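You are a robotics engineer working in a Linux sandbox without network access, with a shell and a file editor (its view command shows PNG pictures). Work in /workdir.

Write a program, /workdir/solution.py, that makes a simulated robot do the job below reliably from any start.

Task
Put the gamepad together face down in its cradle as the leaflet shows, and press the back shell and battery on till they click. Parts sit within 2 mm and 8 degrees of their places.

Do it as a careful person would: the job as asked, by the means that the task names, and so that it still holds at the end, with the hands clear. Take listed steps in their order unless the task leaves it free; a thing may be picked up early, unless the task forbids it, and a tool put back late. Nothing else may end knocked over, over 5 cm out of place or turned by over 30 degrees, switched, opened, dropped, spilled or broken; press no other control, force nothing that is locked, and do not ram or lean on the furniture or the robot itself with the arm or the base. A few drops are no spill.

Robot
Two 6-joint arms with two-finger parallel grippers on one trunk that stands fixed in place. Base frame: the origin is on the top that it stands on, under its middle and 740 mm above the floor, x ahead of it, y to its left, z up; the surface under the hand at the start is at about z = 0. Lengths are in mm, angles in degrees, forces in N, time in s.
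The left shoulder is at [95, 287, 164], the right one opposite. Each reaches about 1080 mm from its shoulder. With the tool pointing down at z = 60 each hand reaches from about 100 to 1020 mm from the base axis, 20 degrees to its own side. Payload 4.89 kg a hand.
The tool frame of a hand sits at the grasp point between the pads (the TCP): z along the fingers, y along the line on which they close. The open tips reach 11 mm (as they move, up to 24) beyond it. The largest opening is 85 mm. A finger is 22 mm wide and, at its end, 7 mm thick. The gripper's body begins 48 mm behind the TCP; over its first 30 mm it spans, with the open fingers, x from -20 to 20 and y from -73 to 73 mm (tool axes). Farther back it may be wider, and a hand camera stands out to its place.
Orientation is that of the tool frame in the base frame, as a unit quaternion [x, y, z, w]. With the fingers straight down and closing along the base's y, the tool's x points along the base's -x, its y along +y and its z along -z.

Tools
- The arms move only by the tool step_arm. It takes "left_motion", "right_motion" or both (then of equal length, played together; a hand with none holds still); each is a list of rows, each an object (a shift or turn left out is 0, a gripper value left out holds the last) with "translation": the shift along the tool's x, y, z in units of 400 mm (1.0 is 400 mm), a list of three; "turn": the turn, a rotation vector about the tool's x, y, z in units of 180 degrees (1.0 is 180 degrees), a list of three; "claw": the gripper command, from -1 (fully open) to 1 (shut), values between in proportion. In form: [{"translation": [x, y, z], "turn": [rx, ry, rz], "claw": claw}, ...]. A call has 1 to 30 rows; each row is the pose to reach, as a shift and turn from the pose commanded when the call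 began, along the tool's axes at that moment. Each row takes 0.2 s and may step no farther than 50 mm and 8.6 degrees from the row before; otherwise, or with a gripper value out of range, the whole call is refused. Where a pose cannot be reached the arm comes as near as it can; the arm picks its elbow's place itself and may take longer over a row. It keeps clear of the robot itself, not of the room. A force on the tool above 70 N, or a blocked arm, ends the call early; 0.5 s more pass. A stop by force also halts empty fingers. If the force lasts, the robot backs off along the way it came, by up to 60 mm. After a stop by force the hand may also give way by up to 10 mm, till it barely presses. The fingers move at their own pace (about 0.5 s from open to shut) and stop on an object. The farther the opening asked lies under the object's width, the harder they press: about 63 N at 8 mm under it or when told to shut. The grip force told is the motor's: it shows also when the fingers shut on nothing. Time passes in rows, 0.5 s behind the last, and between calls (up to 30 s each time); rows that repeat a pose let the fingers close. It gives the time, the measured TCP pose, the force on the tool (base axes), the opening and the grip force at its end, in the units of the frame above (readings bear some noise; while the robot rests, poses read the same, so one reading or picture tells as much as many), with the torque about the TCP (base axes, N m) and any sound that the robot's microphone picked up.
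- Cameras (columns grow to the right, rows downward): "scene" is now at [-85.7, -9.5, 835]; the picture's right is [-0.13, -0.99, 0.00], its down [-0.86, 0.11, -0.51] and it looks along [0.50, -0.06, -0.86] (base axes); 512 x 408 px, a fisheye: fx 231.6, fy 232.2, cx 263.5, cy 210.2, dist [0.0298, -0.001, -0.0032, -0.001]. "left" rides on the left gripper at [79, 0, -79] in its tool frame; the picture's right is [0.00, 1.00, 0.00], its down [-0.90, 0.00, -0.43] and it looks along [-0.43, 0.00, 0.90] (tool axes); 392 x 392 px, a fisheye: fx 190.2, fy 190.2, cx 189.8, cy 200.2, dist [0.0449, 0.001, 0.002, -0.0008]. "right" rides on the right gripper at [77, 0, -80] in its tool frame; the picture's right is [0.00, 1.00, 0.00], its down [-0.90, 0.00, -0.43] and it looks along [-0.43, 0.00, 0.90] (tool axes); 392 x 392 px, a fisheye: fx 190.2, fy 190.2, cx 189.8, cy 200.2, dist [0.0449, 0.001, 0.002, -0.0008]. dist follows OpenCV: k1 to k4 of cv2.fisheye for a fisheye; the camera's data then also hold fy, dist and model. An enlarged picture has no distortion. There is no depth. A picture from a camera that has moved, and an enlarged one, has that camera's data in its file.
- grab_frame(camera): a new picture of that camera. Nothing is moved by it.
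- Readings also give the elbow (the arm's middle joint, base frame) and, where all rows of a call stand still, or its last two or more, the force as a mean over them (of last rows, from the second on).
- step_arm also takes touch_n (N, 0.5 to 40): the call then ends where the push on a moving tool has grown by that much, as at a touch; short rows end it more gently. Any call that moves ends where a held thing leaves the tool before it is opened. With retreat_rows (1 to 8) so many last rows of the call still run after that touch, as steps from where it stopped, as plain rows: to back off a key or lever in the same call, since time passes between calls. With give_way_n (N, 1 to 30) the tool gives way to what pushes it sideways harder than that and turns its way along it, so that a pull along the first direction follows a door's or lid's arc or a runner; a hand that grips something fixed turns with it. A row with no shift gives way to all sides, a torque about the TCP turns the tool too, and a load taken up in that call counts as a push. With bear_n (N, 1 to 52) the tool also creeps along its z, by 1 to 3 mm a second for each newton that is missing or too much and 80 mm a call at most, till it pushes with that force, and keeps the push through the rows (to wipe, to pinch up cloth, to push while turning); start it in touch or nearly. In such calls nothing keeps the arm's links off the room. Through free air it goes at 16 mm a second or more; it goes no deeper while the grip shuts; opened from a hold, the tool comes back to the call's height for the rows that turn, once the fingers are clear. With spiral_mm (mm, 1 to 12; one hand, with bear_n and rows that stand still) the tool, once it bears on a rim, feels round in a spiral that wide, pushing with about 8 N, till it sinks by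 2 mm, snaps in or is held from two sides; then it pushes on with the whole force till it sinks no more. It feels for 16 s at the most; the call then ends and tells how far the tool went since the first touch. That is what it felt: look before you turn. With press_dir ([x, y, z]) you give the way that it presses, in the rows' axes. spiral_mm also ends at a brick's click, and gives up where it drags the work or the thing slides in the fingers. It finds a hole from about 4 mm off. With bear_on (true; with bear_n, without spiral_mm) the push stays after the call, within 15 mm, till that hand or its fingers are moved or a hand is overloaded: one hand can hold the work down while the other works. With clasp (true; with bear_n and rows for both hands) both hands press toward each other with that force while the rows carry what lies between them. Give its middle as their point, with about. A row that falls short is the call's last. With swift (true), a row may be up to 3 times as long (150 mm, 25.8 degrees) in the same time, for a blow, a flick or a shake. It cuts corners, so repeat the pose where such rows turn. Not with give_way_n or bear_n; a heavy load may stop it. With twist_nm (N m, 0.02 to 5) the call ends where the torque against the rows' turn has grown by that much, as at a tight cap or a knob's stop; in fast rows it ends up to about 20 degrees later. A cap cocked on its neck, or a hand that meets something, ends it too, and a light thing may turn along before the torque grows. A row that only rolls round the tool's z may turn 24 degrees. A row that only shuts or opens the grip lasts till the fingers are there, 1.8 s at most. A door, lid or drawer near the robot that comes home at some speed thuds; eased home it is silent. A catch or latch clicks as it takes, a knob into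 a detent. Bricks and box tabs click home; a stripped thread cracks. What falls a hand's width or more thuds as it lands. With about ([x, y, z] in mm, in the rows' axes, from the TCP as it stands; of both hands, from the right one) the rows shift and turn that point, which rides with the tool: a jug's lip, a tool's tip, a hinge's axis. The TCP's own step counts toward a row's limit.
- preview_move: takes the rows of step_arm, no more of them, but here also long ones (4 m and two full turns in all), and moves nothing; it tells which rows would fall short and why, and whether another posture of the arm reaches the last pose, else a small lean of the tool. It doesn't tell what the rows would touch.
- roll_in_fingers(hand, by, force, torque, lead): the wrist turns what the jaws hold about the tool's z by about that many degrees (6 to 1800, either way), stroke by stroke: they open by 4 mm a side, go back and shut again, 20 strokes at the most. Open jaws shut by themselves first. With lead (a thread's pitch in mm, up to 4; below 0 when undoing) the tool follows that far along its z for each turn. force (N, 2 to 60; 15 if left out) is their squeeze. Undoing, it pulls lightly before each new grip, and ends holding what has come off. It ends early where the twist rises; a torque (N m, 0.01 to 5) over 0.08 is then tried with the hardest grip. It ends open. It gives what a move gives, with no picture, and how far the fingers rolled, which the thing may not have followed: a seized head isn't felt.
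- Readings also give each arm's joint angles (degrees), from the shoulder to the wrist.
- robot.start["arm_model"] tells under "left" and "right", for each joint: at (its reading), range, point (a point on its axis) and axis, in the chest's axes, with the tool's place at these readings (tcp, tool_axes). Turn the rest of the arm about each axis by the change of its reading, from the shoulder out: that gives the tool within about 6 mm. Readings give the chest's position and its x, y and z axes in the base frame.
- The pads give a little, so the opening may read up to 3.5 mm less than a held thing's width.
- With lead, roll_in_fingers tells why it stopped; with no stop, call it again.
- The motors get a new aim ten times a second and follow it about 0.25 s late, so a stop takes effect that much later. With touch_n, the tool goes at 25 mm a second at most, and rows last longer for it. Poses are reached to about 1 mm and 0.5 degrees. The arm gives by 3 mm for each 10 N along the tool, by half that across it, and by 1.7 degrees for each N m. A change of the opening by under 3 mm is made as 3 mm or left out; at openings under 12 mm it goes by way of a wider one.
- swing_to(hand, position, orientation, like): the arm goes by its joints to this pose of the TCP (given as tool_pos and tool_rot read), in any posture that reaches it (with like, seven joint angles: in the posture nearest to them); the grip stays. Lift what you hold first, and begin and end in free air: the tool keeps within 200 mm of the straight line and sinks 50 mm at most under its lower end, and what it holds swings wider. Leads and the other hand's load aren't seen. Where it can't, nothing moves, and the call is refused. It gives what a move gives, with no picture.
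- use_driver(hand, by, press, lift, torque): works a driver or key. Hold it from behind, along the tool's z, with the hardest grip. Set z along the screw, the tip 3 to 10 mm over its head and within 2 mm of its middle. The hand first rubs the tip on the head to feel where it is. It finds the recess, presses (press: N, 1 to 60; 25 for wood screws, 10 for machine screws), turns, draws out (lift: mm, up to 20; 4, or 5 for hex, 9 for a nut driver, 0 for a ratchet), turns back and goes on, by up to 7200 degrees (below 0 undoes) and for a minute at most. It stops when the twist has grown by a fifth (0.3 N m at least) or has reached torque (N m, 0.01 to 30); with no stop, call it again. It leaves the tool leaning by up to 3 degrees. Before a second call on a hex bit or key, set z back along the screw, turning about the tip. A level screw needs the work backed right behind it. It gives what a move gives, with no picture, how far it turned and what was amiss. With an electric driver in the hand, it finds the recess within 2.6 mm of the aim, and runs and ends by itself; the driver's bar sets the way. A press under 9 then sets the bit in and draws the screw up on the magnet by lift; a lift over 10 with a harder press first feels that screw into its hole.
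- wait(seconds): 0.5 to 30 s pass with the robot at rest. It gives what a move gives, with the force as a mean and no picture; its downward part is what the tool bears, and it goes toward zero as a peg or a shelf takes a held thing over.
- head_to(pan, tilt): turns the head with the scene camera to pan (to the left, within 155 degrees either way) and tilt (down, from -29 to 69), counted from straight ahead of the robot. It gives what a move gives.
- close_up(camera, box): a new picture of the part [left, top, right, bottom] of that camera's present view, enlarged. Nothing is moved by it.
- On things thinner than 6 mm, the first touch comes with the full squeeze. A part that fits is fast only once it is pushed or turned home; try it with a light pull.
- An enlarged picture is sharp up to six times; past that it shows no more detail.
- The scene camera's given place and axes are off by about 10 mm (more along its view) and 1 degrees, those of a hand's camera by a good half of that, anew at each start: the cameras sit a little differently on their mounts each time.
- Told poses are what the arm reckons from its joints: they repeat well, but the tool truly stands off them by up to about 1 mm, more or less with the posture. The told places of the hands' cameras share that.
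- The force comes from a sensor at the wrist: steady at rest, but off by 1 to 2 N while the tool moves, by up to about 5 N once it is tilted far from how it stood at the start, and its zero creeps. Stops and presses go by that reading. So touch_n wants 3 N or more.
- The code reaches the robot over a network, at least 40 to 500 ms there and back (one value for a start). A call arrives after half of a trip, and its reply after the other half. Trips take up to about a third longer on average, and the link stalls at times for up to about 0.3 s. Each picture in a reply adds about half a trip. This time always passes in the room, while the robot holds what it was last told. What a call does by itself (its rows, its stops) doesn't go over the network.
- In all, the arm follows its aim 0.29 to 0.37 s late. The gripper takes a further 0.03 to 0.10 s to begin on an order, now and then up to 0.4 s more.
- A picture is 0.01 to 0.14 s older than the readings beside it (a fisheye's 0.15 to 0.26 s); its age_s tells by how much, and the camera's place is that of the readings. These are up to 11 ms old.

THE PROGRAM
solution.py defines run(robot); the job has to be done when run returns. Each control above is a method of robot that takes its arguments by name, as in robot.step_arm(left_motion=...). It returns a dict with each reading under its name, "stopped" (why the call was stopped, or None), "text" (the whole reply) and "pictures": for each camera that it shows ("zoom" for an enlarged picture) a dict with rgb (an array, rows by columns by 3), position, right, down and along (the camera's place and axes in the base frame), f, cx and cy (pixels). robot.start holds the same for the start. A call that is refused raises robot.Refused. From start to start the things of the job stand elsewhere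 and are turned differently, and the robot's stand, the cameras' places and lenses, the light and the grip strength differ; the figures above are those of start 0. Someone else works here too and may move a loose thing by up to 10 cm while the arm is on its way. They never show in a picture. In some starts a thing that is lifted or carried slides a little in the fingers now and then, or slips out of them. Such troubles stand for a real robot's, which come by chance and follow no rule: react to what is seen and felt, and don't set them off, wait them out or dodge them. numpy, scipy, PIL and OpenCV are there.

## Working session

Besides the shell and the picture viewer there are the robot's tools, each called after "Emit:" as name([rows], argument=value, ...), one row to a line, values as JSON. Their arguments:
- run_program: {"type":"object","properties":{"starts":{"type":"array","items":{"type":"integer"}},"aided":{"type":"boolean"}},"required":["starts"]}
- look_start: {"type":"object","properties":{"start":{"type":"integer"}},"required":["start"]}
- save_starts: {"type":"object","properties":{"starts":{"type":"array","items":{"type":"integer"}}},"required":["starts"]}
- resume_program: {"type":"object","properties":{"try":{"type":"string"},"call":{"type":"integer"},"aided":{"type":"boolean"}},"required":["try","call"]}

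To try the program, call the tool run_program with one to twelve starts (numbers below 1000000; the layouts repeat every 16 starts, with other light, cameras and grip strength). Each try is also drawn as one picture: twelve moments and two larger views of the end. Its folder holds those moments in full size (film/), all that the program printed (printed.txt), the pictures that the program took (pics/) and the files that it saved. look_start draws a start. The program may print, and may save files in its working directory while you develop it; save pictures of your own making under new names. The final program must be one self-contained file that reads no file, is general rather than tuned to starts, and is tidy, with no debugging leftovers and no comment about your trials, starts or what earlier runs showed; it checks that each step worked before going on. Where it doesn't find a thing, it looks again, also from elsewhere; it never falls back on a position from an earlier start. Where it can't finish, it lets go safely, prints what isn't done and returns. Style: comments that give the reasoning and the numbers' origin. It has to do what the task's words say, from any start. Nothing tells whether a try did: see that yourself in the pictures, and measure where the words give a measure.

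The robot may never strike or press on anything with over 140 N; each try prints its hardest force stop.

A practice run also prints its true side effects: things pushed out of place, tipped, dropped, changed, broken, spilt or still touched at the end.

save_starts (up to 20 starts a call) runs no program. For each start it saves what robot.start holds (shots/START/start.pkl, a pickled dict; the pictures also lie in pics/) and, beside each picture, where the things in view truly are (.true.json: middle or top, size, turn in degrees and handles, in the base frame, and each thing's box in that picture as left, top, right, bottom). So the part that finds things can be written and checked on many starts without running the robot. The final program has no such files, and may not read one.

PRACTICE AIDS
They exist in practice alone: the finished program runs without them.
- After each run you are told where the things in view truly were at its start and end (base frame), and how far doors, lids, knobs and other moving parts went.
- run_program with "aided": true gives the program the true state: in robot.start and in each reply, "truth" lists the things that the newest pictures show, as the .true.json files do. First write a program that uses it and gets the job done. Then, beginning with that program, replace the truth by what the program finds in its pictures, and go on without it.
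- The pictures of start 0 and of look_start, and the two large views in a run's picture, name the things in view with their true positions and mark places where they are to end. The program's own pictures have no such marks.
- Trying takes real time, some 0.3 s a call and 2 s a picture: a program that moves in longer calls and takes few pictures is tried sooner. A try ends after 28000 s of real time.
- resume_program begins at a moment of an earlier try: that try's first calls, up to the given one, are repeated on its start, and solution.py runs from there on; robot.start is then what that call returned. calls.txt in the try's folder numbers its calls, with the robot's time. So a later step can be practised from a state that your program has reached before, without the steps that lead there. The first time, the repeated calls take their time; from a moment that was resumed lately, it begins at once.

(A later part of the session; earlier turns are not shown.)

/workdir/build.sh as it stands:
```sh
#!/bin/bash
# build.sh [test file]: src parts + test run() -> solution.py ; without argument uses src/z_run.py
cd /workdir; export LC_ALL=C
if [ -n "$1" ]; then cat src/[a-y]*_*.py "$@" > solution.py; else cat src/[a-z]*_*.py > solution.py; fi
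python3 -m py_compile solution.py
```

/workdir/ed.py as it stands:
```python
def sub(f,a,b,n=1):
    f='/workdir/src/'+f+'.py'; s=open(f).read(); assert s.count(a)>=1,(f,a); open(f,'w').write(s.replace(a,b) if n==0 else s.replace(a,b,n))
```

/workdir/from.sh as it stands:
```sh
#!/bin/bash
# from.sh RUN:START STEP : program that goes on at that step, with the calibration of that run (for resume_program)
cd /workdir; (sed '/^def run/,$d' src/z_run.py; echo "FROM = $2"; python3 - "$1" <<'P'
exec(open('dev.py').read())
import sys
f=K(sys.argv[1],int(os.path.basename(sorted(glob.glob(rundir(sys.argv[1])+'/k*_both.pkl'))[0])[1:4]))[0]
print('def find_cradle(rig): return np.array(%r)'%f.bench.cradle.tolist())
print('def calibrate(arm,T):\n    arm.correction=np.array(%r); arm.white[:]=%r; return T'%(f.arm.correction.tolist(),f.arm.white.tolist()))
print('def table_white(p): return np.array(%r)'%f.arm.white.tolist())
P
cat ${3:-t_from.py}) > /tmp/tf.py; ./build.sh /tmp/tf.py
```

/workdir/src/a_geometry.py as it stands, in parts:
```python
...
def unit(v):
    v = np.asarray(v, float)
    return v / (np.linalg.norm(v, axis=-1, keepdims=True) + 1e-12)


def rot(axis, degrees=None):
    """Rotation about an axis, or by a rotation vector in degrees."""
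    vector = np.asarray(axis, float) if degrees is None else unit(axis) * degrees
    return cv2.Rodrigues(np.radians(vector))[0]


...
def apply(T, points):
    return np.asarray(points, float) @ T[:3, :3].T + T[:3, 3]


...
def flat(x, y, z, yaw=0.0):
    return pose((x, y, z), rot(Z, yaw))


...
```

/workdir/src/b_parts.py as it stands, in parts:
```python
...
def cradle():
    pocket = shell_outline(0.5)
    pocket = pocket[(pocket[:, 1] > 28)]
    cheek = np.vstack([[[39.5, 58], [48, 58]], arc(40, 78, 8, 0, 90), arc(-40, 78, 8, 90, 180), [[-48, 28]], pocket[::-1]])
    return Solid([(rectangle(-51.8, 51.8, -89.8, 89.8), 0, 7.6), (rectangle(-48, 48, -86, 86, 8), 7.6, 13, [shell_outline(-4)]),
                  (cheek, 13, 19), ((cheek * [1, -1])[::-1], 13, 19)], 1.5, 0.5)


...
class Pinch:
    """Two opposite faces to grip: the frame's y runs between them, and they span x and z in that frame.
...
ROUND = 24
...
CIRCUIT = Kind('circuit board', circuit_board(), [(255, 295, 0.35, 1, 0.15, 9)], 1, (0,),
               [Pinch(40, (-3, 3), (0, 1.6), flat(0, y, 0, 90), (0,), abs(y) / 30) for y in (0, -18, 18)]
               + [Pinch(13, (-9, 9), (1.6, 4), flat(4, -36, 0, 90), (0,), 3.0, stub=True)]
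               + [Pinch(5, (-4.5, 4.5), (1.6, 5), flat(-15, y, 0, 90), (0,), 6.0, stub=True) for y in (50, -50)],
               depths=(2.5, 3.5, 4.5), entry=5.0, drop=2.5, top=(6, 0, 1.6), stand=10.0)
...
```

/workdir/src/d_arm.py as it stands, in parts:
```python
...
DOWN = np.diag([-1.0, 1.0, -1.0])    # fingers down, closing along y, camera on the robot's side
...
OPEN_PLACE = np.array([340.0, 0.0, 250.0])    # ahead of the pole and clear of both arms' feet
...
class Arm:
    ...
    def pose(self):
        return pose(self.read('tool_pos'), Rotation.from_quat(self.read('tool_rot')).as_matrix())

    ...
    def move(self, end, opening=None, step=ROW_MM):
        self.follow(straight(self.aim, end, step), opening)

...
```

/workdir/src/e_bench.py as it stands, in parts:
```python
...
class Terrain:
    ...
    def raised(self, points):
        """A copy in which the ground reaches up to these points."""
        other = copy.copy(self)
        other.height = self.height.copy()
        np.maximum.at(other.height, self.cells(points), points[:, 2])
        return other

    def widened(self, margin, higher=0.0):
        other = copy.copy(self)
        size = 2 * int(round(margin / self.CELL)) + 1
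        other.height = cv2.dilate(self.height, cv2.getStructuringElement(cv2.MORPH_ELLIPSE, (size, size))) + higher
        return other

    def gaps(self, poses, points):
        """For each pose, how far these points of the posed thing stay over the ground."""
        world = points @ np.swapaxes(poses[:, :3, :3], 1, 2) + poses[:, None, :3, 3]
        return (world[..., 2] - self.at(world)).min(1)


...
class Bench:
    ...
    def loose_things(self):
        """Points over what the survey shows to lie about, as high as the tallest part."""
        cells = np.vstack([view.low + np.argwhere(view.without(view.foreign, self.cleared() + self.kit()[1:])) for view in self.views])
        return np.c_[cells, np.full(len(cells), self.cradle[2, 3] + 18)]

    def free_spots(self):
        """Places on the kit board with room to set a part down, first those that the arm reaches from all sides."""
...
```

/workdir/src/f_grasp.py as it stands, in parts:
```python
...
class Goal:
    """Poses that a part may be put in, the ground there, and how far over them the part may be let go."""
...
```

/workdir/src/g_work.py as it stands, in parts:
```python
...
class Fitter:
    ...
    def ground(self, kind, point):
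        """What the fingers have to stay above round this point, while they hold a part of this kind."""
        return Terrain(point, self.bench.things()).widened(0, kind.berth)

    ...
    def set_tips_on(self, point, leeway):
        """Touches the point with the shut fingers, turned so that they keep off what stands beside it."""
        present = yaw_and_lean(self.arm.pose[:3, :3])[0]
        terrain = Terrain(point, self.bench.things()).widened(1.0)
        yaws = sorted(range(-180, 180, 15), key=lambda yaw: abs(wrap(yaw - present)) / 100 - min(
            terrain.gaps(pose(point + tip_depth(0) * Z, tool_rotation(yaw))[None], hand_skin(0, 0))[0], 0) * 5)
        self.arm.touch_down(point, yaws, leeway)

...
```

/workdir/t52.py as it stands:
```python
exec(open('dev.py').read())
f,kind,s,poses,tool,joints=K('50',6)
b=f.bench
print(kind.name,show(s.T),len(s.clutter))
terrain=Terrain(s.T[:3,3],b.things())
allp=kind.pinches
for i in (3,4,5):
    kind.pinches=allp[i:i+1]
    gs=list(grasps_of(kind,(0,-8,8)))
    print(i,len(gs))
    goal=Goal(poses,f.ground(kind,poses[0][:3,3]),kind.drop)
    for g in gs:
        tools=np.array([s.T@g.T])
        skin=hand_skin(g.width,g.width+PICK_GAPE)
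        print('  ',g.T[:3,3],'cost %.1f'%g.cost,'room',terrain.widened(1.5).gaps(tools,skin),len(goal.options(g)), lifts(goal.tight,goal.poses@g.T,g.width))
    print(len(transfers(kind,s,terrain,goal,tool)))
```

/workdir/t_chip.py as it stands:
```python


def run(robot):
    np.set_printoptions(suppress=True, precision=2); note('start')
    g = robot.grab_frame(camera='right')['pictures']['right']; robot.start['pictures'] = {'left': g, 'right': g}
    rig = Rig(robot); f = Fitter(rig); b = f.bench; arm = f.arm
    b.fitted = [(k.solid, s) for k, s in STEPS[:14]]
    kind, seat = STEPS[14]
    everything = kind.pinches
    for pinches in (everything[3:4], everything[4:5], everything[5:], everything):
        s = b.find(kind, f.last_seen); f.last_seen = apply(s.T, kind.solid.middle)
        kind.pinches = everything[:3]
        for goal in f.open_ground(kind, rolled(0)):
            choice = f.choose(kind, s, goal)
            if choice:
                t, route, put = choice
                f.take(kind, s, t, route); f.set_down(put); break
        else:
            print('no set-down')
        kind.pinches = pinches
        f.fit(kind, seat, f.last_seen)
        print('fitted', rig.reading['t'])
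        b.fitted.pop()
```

```bash
cd /workdir && cat > e.py <<'EOF'
from ed import sub
sub('b_parts', """               + [Pinch(13, (-9, 9), (1.6, 4), flat(4, -36, 0, 90), (0,), 3.0, stub=True)]
               + [Pinch(5, (-4.5, 4.5), (1.6, 5), flat(-15, y, 0, 90), (0,), 6.0, stub=True) for y in (50, -50)],""",
"""               + [Pinch(13, (-9, 9), (1.6, 4), flat(4, -36, 0, 90), (-3.5, 3.5), 3.0, stub=True),
                  Pinch(5, (-4.5, 4.5), (1.6, 5), flat(-15, 50, 0, 90), (0,), 6.0, stub=True)],""")
sub('c_vision', """    if kind.spins == ROUND:
        # A round part has much the same outline end for end.
        flipped = best.T @ pose(2 * solid.middle, rot(X, 180))
""", """    if kind.spins == ROUND or kind is CIRCUIT:
        # These have much the same outline end for end.
        flipped = best.T @ (flat(0, 0, 0, 180) if kind is CIRCUIT else pose(2 * solid.middle, rot(X, 180)))
""")
sub('e_bench', """    def free_spots(self):
        \"\"\"Places on the kit board with room to set a part down, first those that the arm reaches from all sides.\"\"\"""",
"""    def free_spots(self, kind):
        \"\"\"Places on the kit board with room to set the part down, first those that the arm reaches from all sides.\"\"\"""")
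sub('e_bench', """        merit = np.minimum(np.nan_to_num(room, posinf=0), 50) - 0.03 * np.linalg.norm((spots - OPEN_PLACE)[:, :2], axis=1)
""", """        room = np.minimum(np.nan_to_num(room, posinf=0), max(50, kind.solid.radius))
        merit = room - 0.03 * np.linalg.norm((spots - OPEN_PLACE)[:, :2], axis=1)
""")
sub('g_work', "for spot in bench.free_spots():", "for spot in bench.free_spots(kind):")
sub('g_work', """            yield Goal(poses, self.ground(kind, spot).raised(bench.loose_things()), drop, costs)
""", """            terrain = self.ground(kind, spot).raised(bench.loose_things())
            on_something = terrain.widened(3.0).gaps(np.array(poses), kind.solid.points) < -4
            yield Goal(poses, terrain, drop, costs + 20 * on_something)
""")
sub('g_work', """        top = np.r_[middle[:2], apply(sighting.T, kind.solid.corners)[:, 2].max()]
        # A part that is no higher than the board is touched on its outer side.
        self.set_tips_on(top + unit(move[:3]) * 4 * (top[2] < self.bench.cradle[2, 3] + 1.5), 5)
""", """        heights = apply(sighting.T, kind.solid.corners)[:, 2]
        # A part that is no higher than the board is touched on its outer side.
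        aside = unit(move[:3]) * 4 * (heights.max() < self.bench.cradle[2, 3] + 1.5)
        self.set_tips_on(np.r_[middle[:2], heights.max()] + aside, 4 + np.ptp(heights) / 2)
""")
EOF
python3 e.py; sed -i 's/for i in (3,4,5)/for i in (3,4)/' t52.py; python3 t52.py; grep -n "free_spots" src/* *.py | grep -v solution
```

```text
circuit board [380.02 -36.23   9.2 ] yaw -1.2 tilt 0.0 12337
3 4
   [  4.   -32.5   26.05] cost 6.9 room [1.21] 1 [0.]
   [  4.   -32.5   26.05] cost 6.9 room [1.21] 1 [0.]
   [  4.   -35.94  27.54] cost 6.9 room [1.41] 1 [0.]
   [  4.   -35.94  27.54] cost 6.9 room [1.41] 1 [0.]
10
4 2
   [-15.    50.    25.95] cost 8.4 room [1.11] 1 [0.]
   [-15.    50.    25.95] cost 8.4 room [1.11] 1 [0.]
2
src/e_bench.py:322:    def free_spots(self, kind):
src/g_work.py:376:        for spot in bench.free_spots(kind):
e.py:13:sub('e_bench', """    def free_spots(self):
e.py:15:"""    def free_spots(self, kind):
e.py:21:sub('g_work', "for spot in bench.free_spots():", "for spot in bench.free_spots(kind):")
t19.py:4:    def free_spots(s,n): return [np.array([300,150,10.])]
t50.py:13:    for i,sp in enumerate(b.free_spots()):
```

```bash
cd /workdir && sed -i 's/(everything\[3:4\], everything\[4:5\], everything\[5:\], everything)/(everything[3:4], everything[4:5], everything)/' t_chip.py && ./from.sh 41:17 14 t_chip.py
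```

```text
(no output)
```

Emit:
resume_program(try="041_start17", call=602)

```text
start 17: the program ran to its end; ended at 1521 s after 317 calls; force stops 1, the hardest at 70 N; side effects: none; picture: runs/051_start17/film.png
truly, at the start (base frame, mm): gamepad face shell middle [390.0, 95.0, 26.0], turned -90.0 degrees; cross key middle [297.0, 201.0, 11.0], turned -65.0 degrees; pink gamepad button middle [268.0, 155.0, 16.0], turned -30.0 degrees; blue gamepad button middle [206.0, 178.0, 16.0], turned 63.0 degrees; menu key strip middle [180.0, 106.0, 5.0], turned -100.0 degrees; shoulder key middle [82.0, 195.0, 5.0], turned -26.0 degrees; shoulder key middle [350.0, 203.0, 5.0], turned -147.0 degrees; small vibration motor middle [177.0, -166.0, 9.0], turned 79.0 degrees; rubber contact pad middle [228.0, -245.0, 21.0], turned -90.0 degrees; rubber contact pad middle [228.0, -310.0, 21.0], turned -90.0 degrees; gamepad circuit board middle [300.0, -310.0, 23.0], turned -90.0 degrees; gamepad back shell middle [407.0, -300.0, 19.0], turned -91.0 degrees; clip-on battery middle [356.0, -120.0, 17.0], turned -34.0 degrees; fuses case middle [667.0, 242.0, 32.0], turned -92.0 degrees; gamepad leaflet middle [575.0, -163.0, 133.0], turned -92.0 degrees; springs case middle [660.0, 410.0, 32.0], turned -87.0 degrees
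truly, at the end (base frame, mm): gamepad face shell middle [256.0, -110.0, 33.0], turned -90.0 degrees; shoulder key middle [293.0, -71.0, 30.0], turned -89.0 degrees; shoulder key middle [293.0, -150.0, 30.0], turned -91.0 degrees; small vibration motor middle [230.0, -57.0, 34.0], turned 135.0 degrees; small vibration motor middle [229.0, -163.0, 34.0], turned -131.0 degrees; rubber contact pad middle [262.0, -158.0, 35.0], turned -179.0 degrees; rubber contact pad middle [262.0, -62.0, 35.0], turned 90.0 degrees; gamepad circuit board middle [263.0, -110.0, 41.0], turned -90.0 degrees; gamepad back shell middle [407.0, -300.0, 19.0], turned -91.0 degrees; clip-on battery middle [356.0, -120.0, 17.0], turned -34.0 degrees; gamepad cradle middle [255.0, -110.0, 20.0], turned -90.0 degrees; gamepad kit board middle [320.0, -110.0, 10.0], turned -90.0 degrees; gamepad leaflet middle [575.0, -163.0, 133.0], turned -92.0 degrees; duster middle [299.0, 335.0, 23.0], its own corners [[287.0, 423.0, 25.0], [280.0, 337.0, 5.0], [260.0, 279.0, 10.0], [378.0, 336.0, 6.0]], 19% lying open; rag tub middle [290.0, 335.0, 20.0], turned -90.0 degrees
circuit board: the circuit board is not held as meant
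circuit board: the circuit board is not held as meant
fitted 1152.5
fitted 1253.6
circuit board: the circuit board is not held as meant
circuit board: the circuit board is not held as meant
circuit board: stopped in row 6 (right hand): the held thing left the tool; the commanded pose is now the measured one
fitted 1520.3
```

```bash
cd /workdir && cat runs/051*/log.txt | cut -c1-180
```

```text
[   0] start
[  33] examine circuit board [ 299. -311.   20.] -> [299.59, -310.34, 19.76] y-0.0 t0.0 support 0.55 inside 0.85 score 0.89
[  33]   share 0.80 sunk 0.00
[  37] chose False cost 3.7 w 40 lean 0/0 yaw 90/90 refused 0 [-0.   0.  17.7]
[  41] again [ 0.04  0.62 -0.79] turn 0.3 tilt 0.3 support 0.69 share 0.86 in 0.57
[  44] down [-0.33  0.1  -0.08] 0.21 [-0.1 -0.1  1. ] None
[  49] closed 40.0 19.3 [ 0.3 -0.2  0.9]
[  61] begin [-0.01 -0.06 -0.16] [ 0.41 -0.24  0.  ] [0.6 0.4 0. ]
[  65] lower to 0.0: [-0.01 -0.16  0.54] [-0.3  0.2 -0.2] None
[  70] ===== circuit board t 1054.2
[  80] examine circuit board [245.  54.  15.] -> [244.69, 54.17, 8.92] y0.1 t0.0 support 0.56 inside 0.81 score 0.89
[  80]   share 0.82 sunk 0.35
[  83] chose False cost 7.7 w 13 lean 0/0 yaw 90/90 refused 0 [-32.5   4.   23.5]
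[  86] again [-0.12  0.58  0.  ] turn 0.0 tilt 0.0 support 0.54 share 0.72 in 0.54
[  90] down [-0.14 -0.25 -0.36] 0.26 [0.  0.2 0.4] stopped in row 16 (right hand): the force on the tool changed by as much as was asked; the commanded pose now lies on the row's l
[  96] STOP stopped in row 2 (right hand): the force on the tool passed its limit at 70 N (the readings are from after the stop); the commanded pose is now the me [249.1, 22.5, 37.
[  96] closed 7.9 0.0 [-0.2 -0.7  4.8]
[  96] hold 7.9 0.0
[  96] TROUBLE the circuit board is not held as meant
[ 116] examine circuit board [245.  55.  12.] -> [244.72, 54.05, 9.23] y0.2 t0.0 support 0.54 inside 0.80 score 0.86
[ 116]   share 0.82 sunk 0.00
[ 119] chose False cost 8.0 w 13 lean 0/0 yaw -90/-90 refused 0 [32.5 -4.  23.5]
[ 126] again [-0.01 -0.31  0.  ] turn 0.0 tilt 0.0 support 0.66 share 0.87 in 0.73
[ 132] down [ 0.24  0.34 -0.46] 0.19 [0.2 0.  1.8] None
[ 160] closed 8.5 0.0 [-1.2 -1.1  8.6]
[ 160] hold 8.5 0.0
[ 160] TROUBLE the circuit board is not held as meant
[ 178] examine circuit board [245.  54.  12.] -> [244.59, 54.12, 9.0] y0.2 t0.0 support 0.56 inside 0.81 score 0.89
[ 178]   share 0.83 sunk 0.00
[ 183] chose False cost 9.2 w 13 lean 16/16 yaw -90/-90 refused 0 [31.  -4.  35.9]
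[ 186] again [ 0.39 -0.14  0.  ] turn 0.0 tilt 0.0 support 0.68 share 0.89 in 0.67
[ 190] down [-0.07 -0.2  -0.39] 0.25 [-0.2 -0.2  0.8] None
[ 194] closed 12.8 20.7 [ 0.1 -0.2  0.7]
[ 205] held [ 0.24 -0.18  0.04] [-0.3 -0.   0.1] support 0.61 share 0.82
[ 205] gamepad [-0.28  0.39 -0.27] [ 0.89 -0.27 13.04] -0.08 support 0.62 0.65
[ 212] begin [-0.02  0.03  0.08] [-0.07 -0.22  0.23] [0.3 0.5 0.2]
[ 235] lower to -1.0: [-0.02 -0.07  0.18] [-0.9  0.   0.9] stopped in row 13 (right hand): the force on the tool change
[ 255] gamepad [-0.09  0.28 -0.29] [ 0.95 -0.26 13.01] -0.03 support 0.59 0.62
[ 255] CHECK circuit board [-0.65 -0.14  0.12] [-0.6 -1.1  1.4] support 0.59 share 0.77 raised 0.59
[ 284] examine circuit board [ 263. -110.   40.] -> [262.86, -110.69, 37.87] y1.2 t0.0 support 0.42 inside 0.76 score 0.72
[ 284]   share 0.65 sunk 0.03
[ 300] chose False cost 5.2 w 40 lean 0/0 yaw -89/-90 refused 0 [-0.  -0.  19.7]
[ 305] again [-0.13 -0.38 -1.17] turn 1.4 tilt 1.4 support 0.61 share 0.77 in 0.76
[ 309] down [-0.29 -0.03  0.06] 0.10 [-0.1  0.1  0. ] None
[ 322] closed 40.0 21.7 [-0.4  0.2 -0.3]
[ 345] begin [-0.01 -0.18  0.15] [ 0.57 -0.24 -0.  ] [0.5 0.4 0.3]
[ 352] lower to 0.0: [-0.21 -0.08 -0.05] [-0.7 -0.8  0.9] None
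[ 361] ===== circuit board t 1214.0
[ 373] examine circuit board [245.  55.  14.] -> [244.43, 55.73, 9.09] y0.0 t0.0 support 0.57 inside 0.81 score 0.89
[ 373]   share 0.82 sunk 0.00
[ 376] chose False cost 10.5 w 5 lean 0/0 yaw -90/-90 refused 0 [-50.   15.   23.5]
[ 380] again [ 0.22 -0.92  0.  ] turn 0.1 tilt 0.0 support 0.66 share 0.90 in 0.56
[ 388] down [ 0.07 -0.03 -0.65] 0.19 [0.6 0.2 1.4] None
[ 397] closed 4.9 52.7 [ 0.7 -0.4  0.8]
[ 407] held [ 0.14 -0.32  0.06] [ 0.4  0.2 -0. ] support 0.64 share 0.77
[ 408] gamepad [-0.06 -0.11 -0.63] [ 0.79 -0.11 13.16] 0.08 support 0.56 0.51
[ 415] begin [-0.17  0.15  0.2 ] [-0.56  0.24 -0.15] [0.  0.  0.1]
[ 421] lower to -1.0: [-0.77 -0.25  1.1 ] [ 0.4 -0.1  0.5] stopped in row 11 (right hand): the force on the tool change
[ 436] gamepad [-0.03 -0.31 -0.26] [ 0.81 -0.18 13.07] 0.10 support 0.58 0.51
[ 436] CHECK circuit board [-0.7  -0.11  0.2 ] [ 0.4 -1.  -0.8] support 0.65 share 0.81 raised 0.66
[ 463] examine circuit board [ 263. -111.   40.] -> [262.95, -110.69, 37.64] y-0.8 t0.0 support 0.43 inside 0.76 score 0.74
[ 464]   share 0.67 sunk 0.03
[ 478] chose False cost 5.6 w 40 lean 0/0 yaw 89/90 refused 0 [ 0.  -0.  19.7]
[ 483] again [-0.22  1.   -0.92] turn 1.3 tilt 1.3 support 0.58 share 0.76 in 0.58
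[ 486] down [-0.05 -0.36  0.09] 0.36 [0.2 0.3 0.6] None
[ 498] closed 40.0 20.6 [-0.6  0.7  1.4]
[ 517] begin [ 0.03 -0.24 -0.16] [ 0.4  -0.08  0.08] [-0.1  0.2 -0.1]
[ 520] lower to 0.0: [ 0.13 -0.34 -0.06] [0.3 0.4 0.3] None
[ 525] ===== circuit board t 1314.6
[ 536] examine circuit board [244.  54.  14.] -> [244.65, 53.59, 9.35] y-0.2 t0.0 support 0.55 inside 0.81 score 0.87
[ 536]   share 0.82 sunk 0.00
[ 540] chose False cost 7.7 w 13 lean 0/0 yaw 90/90 refused 0 [-32.5   4.   23.5]
[ 544] again [-0.11  0.54  0.  ] turn 0.0 tilt 0.0 support 0.56 share 0.74 in 0.53
[ 550] down [ 0.02  0.22 -0.46] 0.22 [0.2 0.  1. ] stopped in row 16 (right hand): the force on the tool changed by as much as was asked; the commanded pose now lies on the row's l
[ 556] closed 8.8 0.1 [-0.5 -1.6  7.3]
[ 556] hold 8.8 0.1
[ 556] TROUBLE the circuit board is not held as meant
[ 574] examine circuit board [244.  54.  12.] -> [244.35, 53.72, 9.12] y-0.1 t0.0 support 0.55 inside 0.81 score 0.87
[ 574]   share 0.83 sunk 0.00
[ 578] chose False cost 8.0 w 13 lean 0/0 yaw -90/-90 refused 0 [32.5 -4.  23.5]
[ 585] again [-0.14 -0.3   0.  ] turn 0.0 tilt 0.0 support 0.66 share 0.87 in 0.72
[ 592] down [ 0.09 -0.54 -0.46] 0.18 [-0.5  0.2  0.6] None
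[ 599] closed 9.5 0.2 [-1.3 -1.   5.9]
[ 599] hold 9.5 0.2
[ 599] TROUBLE the circuit board is not held as meant
[ 617] examine circuit board [244.  53.  12.] -> [243.57, 53.88, 9.0] y-0.4 t0.0 support 0.55 inside 0.81 score 0.87
[ 617]   share 0.83 sunk 0.00
[ 620] chose False cost 9.2 w 13 lean 16/16 yaw -90/-90 refused 0 [31.  -4.  35.9]
[ 624] again [-0.08 -0.37  0.  ] turn 0.0 tilt 0.0 support 0.68 share 0.89 in 0.67
[ 631] down [-0.47 -0.1  -0.09] 0.16 [0.1 0.5 1.8] None
[ 636] closed 12.8 17.2 [0.2 0.  0.2]
[ 642] STOP stopped in row 6 (right hand): the held thing left the tool; the commanded pose is now the measured one [267.6, -124.1, 98.4] y90.0 t163.6
[ 642] TROUBLE stopped in row 6 (right hand): the held thing left the tool; the commanded pose is now the measured one
[ 671] examine circuit board [256. -71.  28.] -> [257.35, -65.08, 26.59] y-1.0 t8.2 support 0.22 inside 0.44 score 0.29
[ 672]   share 0.35 sunk 0.51
[ 737] examine circuit board [259.   7.  20.] -> [258.79, -19.53, 30.69] y1.9 t19.2 support 0.47 inside 0.77 score 0.78
[ 737]   share 0.72 sunk 0.00
[ 752] chose False cost 3.9 w 40 lean 19/0 yaw 91/90 refused 0 [18.  -0.  17.7]
[ 756] again [0.25 0.23 0.  ] turn 0.6 tilt 19.3 support 0.60 share 0.76 in 0.75
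[ 760] down [ 0.01 -0.17 -0.5 ] 0.34 [ 0.2 -0.3 -0.1] None
[ 768] closed 40.0 20.5 [-0.4 -0.2  0.3]
[ 778] held [-0.64 -0.15  0.44] [-0.5 -0.4 -0.2] support 0.53 share 0.69
[ 778] gamepad [ 0.26 -0.35 -0.32] [ 0.97  0.83 13.08] -0.04 support 0.59 0.62
[ 785] begin [0.01 0.22 0.28] [-0.56  0.07 -0.14] [ 0.1 -0.1 -0.3]
[ 795] lower to -1.0: [-0.49  0.22  4.48] [ 0.1 -0.2 -0.2] stopped in row 7 (right hand): the force on the tool changed
[ 805] begin [ 0.02  0.01 -0.25] [ 0.5   0.31 -0.14] [-0.2 -0.5 -0.6]
[ 810] lower to -1.0: [0.12 0.11 5.85] [0.  0.5 0.9] stopped in row 3 (right hand): the force on the tool changed
[ 819] begin [ 0.31  0.52 -0.03] [-0.56  0.07 -0.14] [ 0.4  0.2 -0.8]
[ 834] lower to -1.0: [0.41 0.12 1.08] [-0.3 -0.2  1.4] stopped in row 12 (right hand): the force on the tool change
[ 842] gamepad [-0.01  0.74 -0.18] [ 0.89 -0.23 13.11] 0.03 support 0.65 0.55
[ 843] CHECK circuit board [-0.41 -0.08 -0.07] [-0.  -0.5 -0.2] support 0.59 share 0.76 raised 0.58
```

```bash
cd /workdir && cat > e.py <<'EOF'
from ed import sub
sub('b_parts', """               + [Pinch(13, (-9, 9), (1.6, 4), flat(4, -36, 0, 90), (-3.5, 3.5), 3.0, stub=True),
                  Pinch(5, (-4.5, 4.5), (1.6, 5), flat(-15, 50, 0, 90), (0,), 6.0, stub=True)],""",
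"""               + [Pinch(5, (-4.5, 4.5), (1.6, 5), flat(-15, y, 0, 90), (0, -7.5, 7.5), 3.0, stub=True) for y in (50, -50)]
               + [Pinch(13, (-9, 9), (1.6, 4), flat(4, -36, 0, 90), (-3.5, 3.5), 4.0, stub=True)],""")
sub('b_parts', "so it is then taken by its chip or a plug.", "so it is then taken by a plug or its chip.")
sub('f_grasp', """        R = rot(Y, angle) @ rot(Z, side) @ DOWN
""", """        height = np.ptp(pinch.patch[:, 2])
        # Only a finger's corner gets a hold on a stub that is less than 3 mm high.
        if pinch.stub and height < 3 and abs(angle) < 15:
            continue
        R = rot(Y, angle) @ rot(Z, side) @ DOWN
""")
sub('f_grasp', "([np.ptp(pinch.patch[:, 2]) + 0.4], -0.7)", "([height + 0.4], -0.7)")
EOF
python3 e.py; sed -i 's/for i in (3,4)/for i in (3,4,5)/; s/(0,-8,8)/(0,-8,8,-16,16)/' t52.py; python3 t52.py; ./build.sh
```

```text
circuit board [380.02 -36.23   9.2 ] yaw -1.2 tilt 0.0 12337
3 14
   [-15.    50.    25.95] cost 5.4 room [1.11] 1 [0.]
   [-15.    57.5   25.95] cost 8.2 room [1.11] 1 [0.]
   [-15.    42.5   25.95] cost 8.2 room [1.11] 1 [0.]
   [-15.    50.    25.95] cost 5.4 room [1.11] 1 [0.]
   [-15.    42.5   25.95] cost 8.2 room [1.11] 1 [0.]
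   [-15.    57.5   25.95] cost 8.2 room [1.11] 1 [0.]
   [-15.    54.19  27.38] cost 8.2 room [1.25] 1 [0.]
   [-15.    54.19  27.38] cost 8.2 room [1.25] 1 [0.]
   [-15.    45.81  27.38] cost 8.2 room [1.25] 1 [0.]
   [-15.    45.81  27.38] cost 8.2 room [1.25] 1 [0.]
   [-15.    50.64  28.27] cost 8.3 room [1.36] 1 [0.]
   [-15.    50.64  28.27] cost 8.3 room [1.36] 1 [0.]
   [-15.    49.36  28.27] cost 8.3 room [1.36] 1 [0.]
   [-15.    49.36  28.27] cost 8.3 room [1.36] 1 [0.]
18
4 8
   [-15.   -57.5   25.95] cost 8.2 room [1.11] 1 [0.]
   [-15.   -57.5   25.95] cost 8.2 room [1.11] 1 [0.]
   [-15.   -54.19  27.38] cost 8.2 room [1.25] 1 [0.]
   [-15.   -54.19  27.38] cost 8.2 room [1.25] 1 [0.]
   [-15.   -49.36  28.27] cost 8.3 room [1.36] 1 [0.]
   [-15.   -49.36  28.27] cost 8.3 room [1.36] 1 [0.]
   [-15.   -50.64  28.27] cost 8.3 room [1.36] 1 [0.]
   [-15.   -50.64  28.27] cost 8.3 room [1.36] 1 [0.]
10
5 4
   [  4.   -39.71  28.45] cost 8.0 room [1.54] 1 [0.]
   [  4.   -39.71  28.45] cost 8.0 room [1.54] 1 [0.]
   [  4.   -32.29  28.45] cost 8.0 room [1.54] 1 [0.]
   [  4.   -32.29  28.45] cost 8.0 room [1.54] 1 [0.]
6
```

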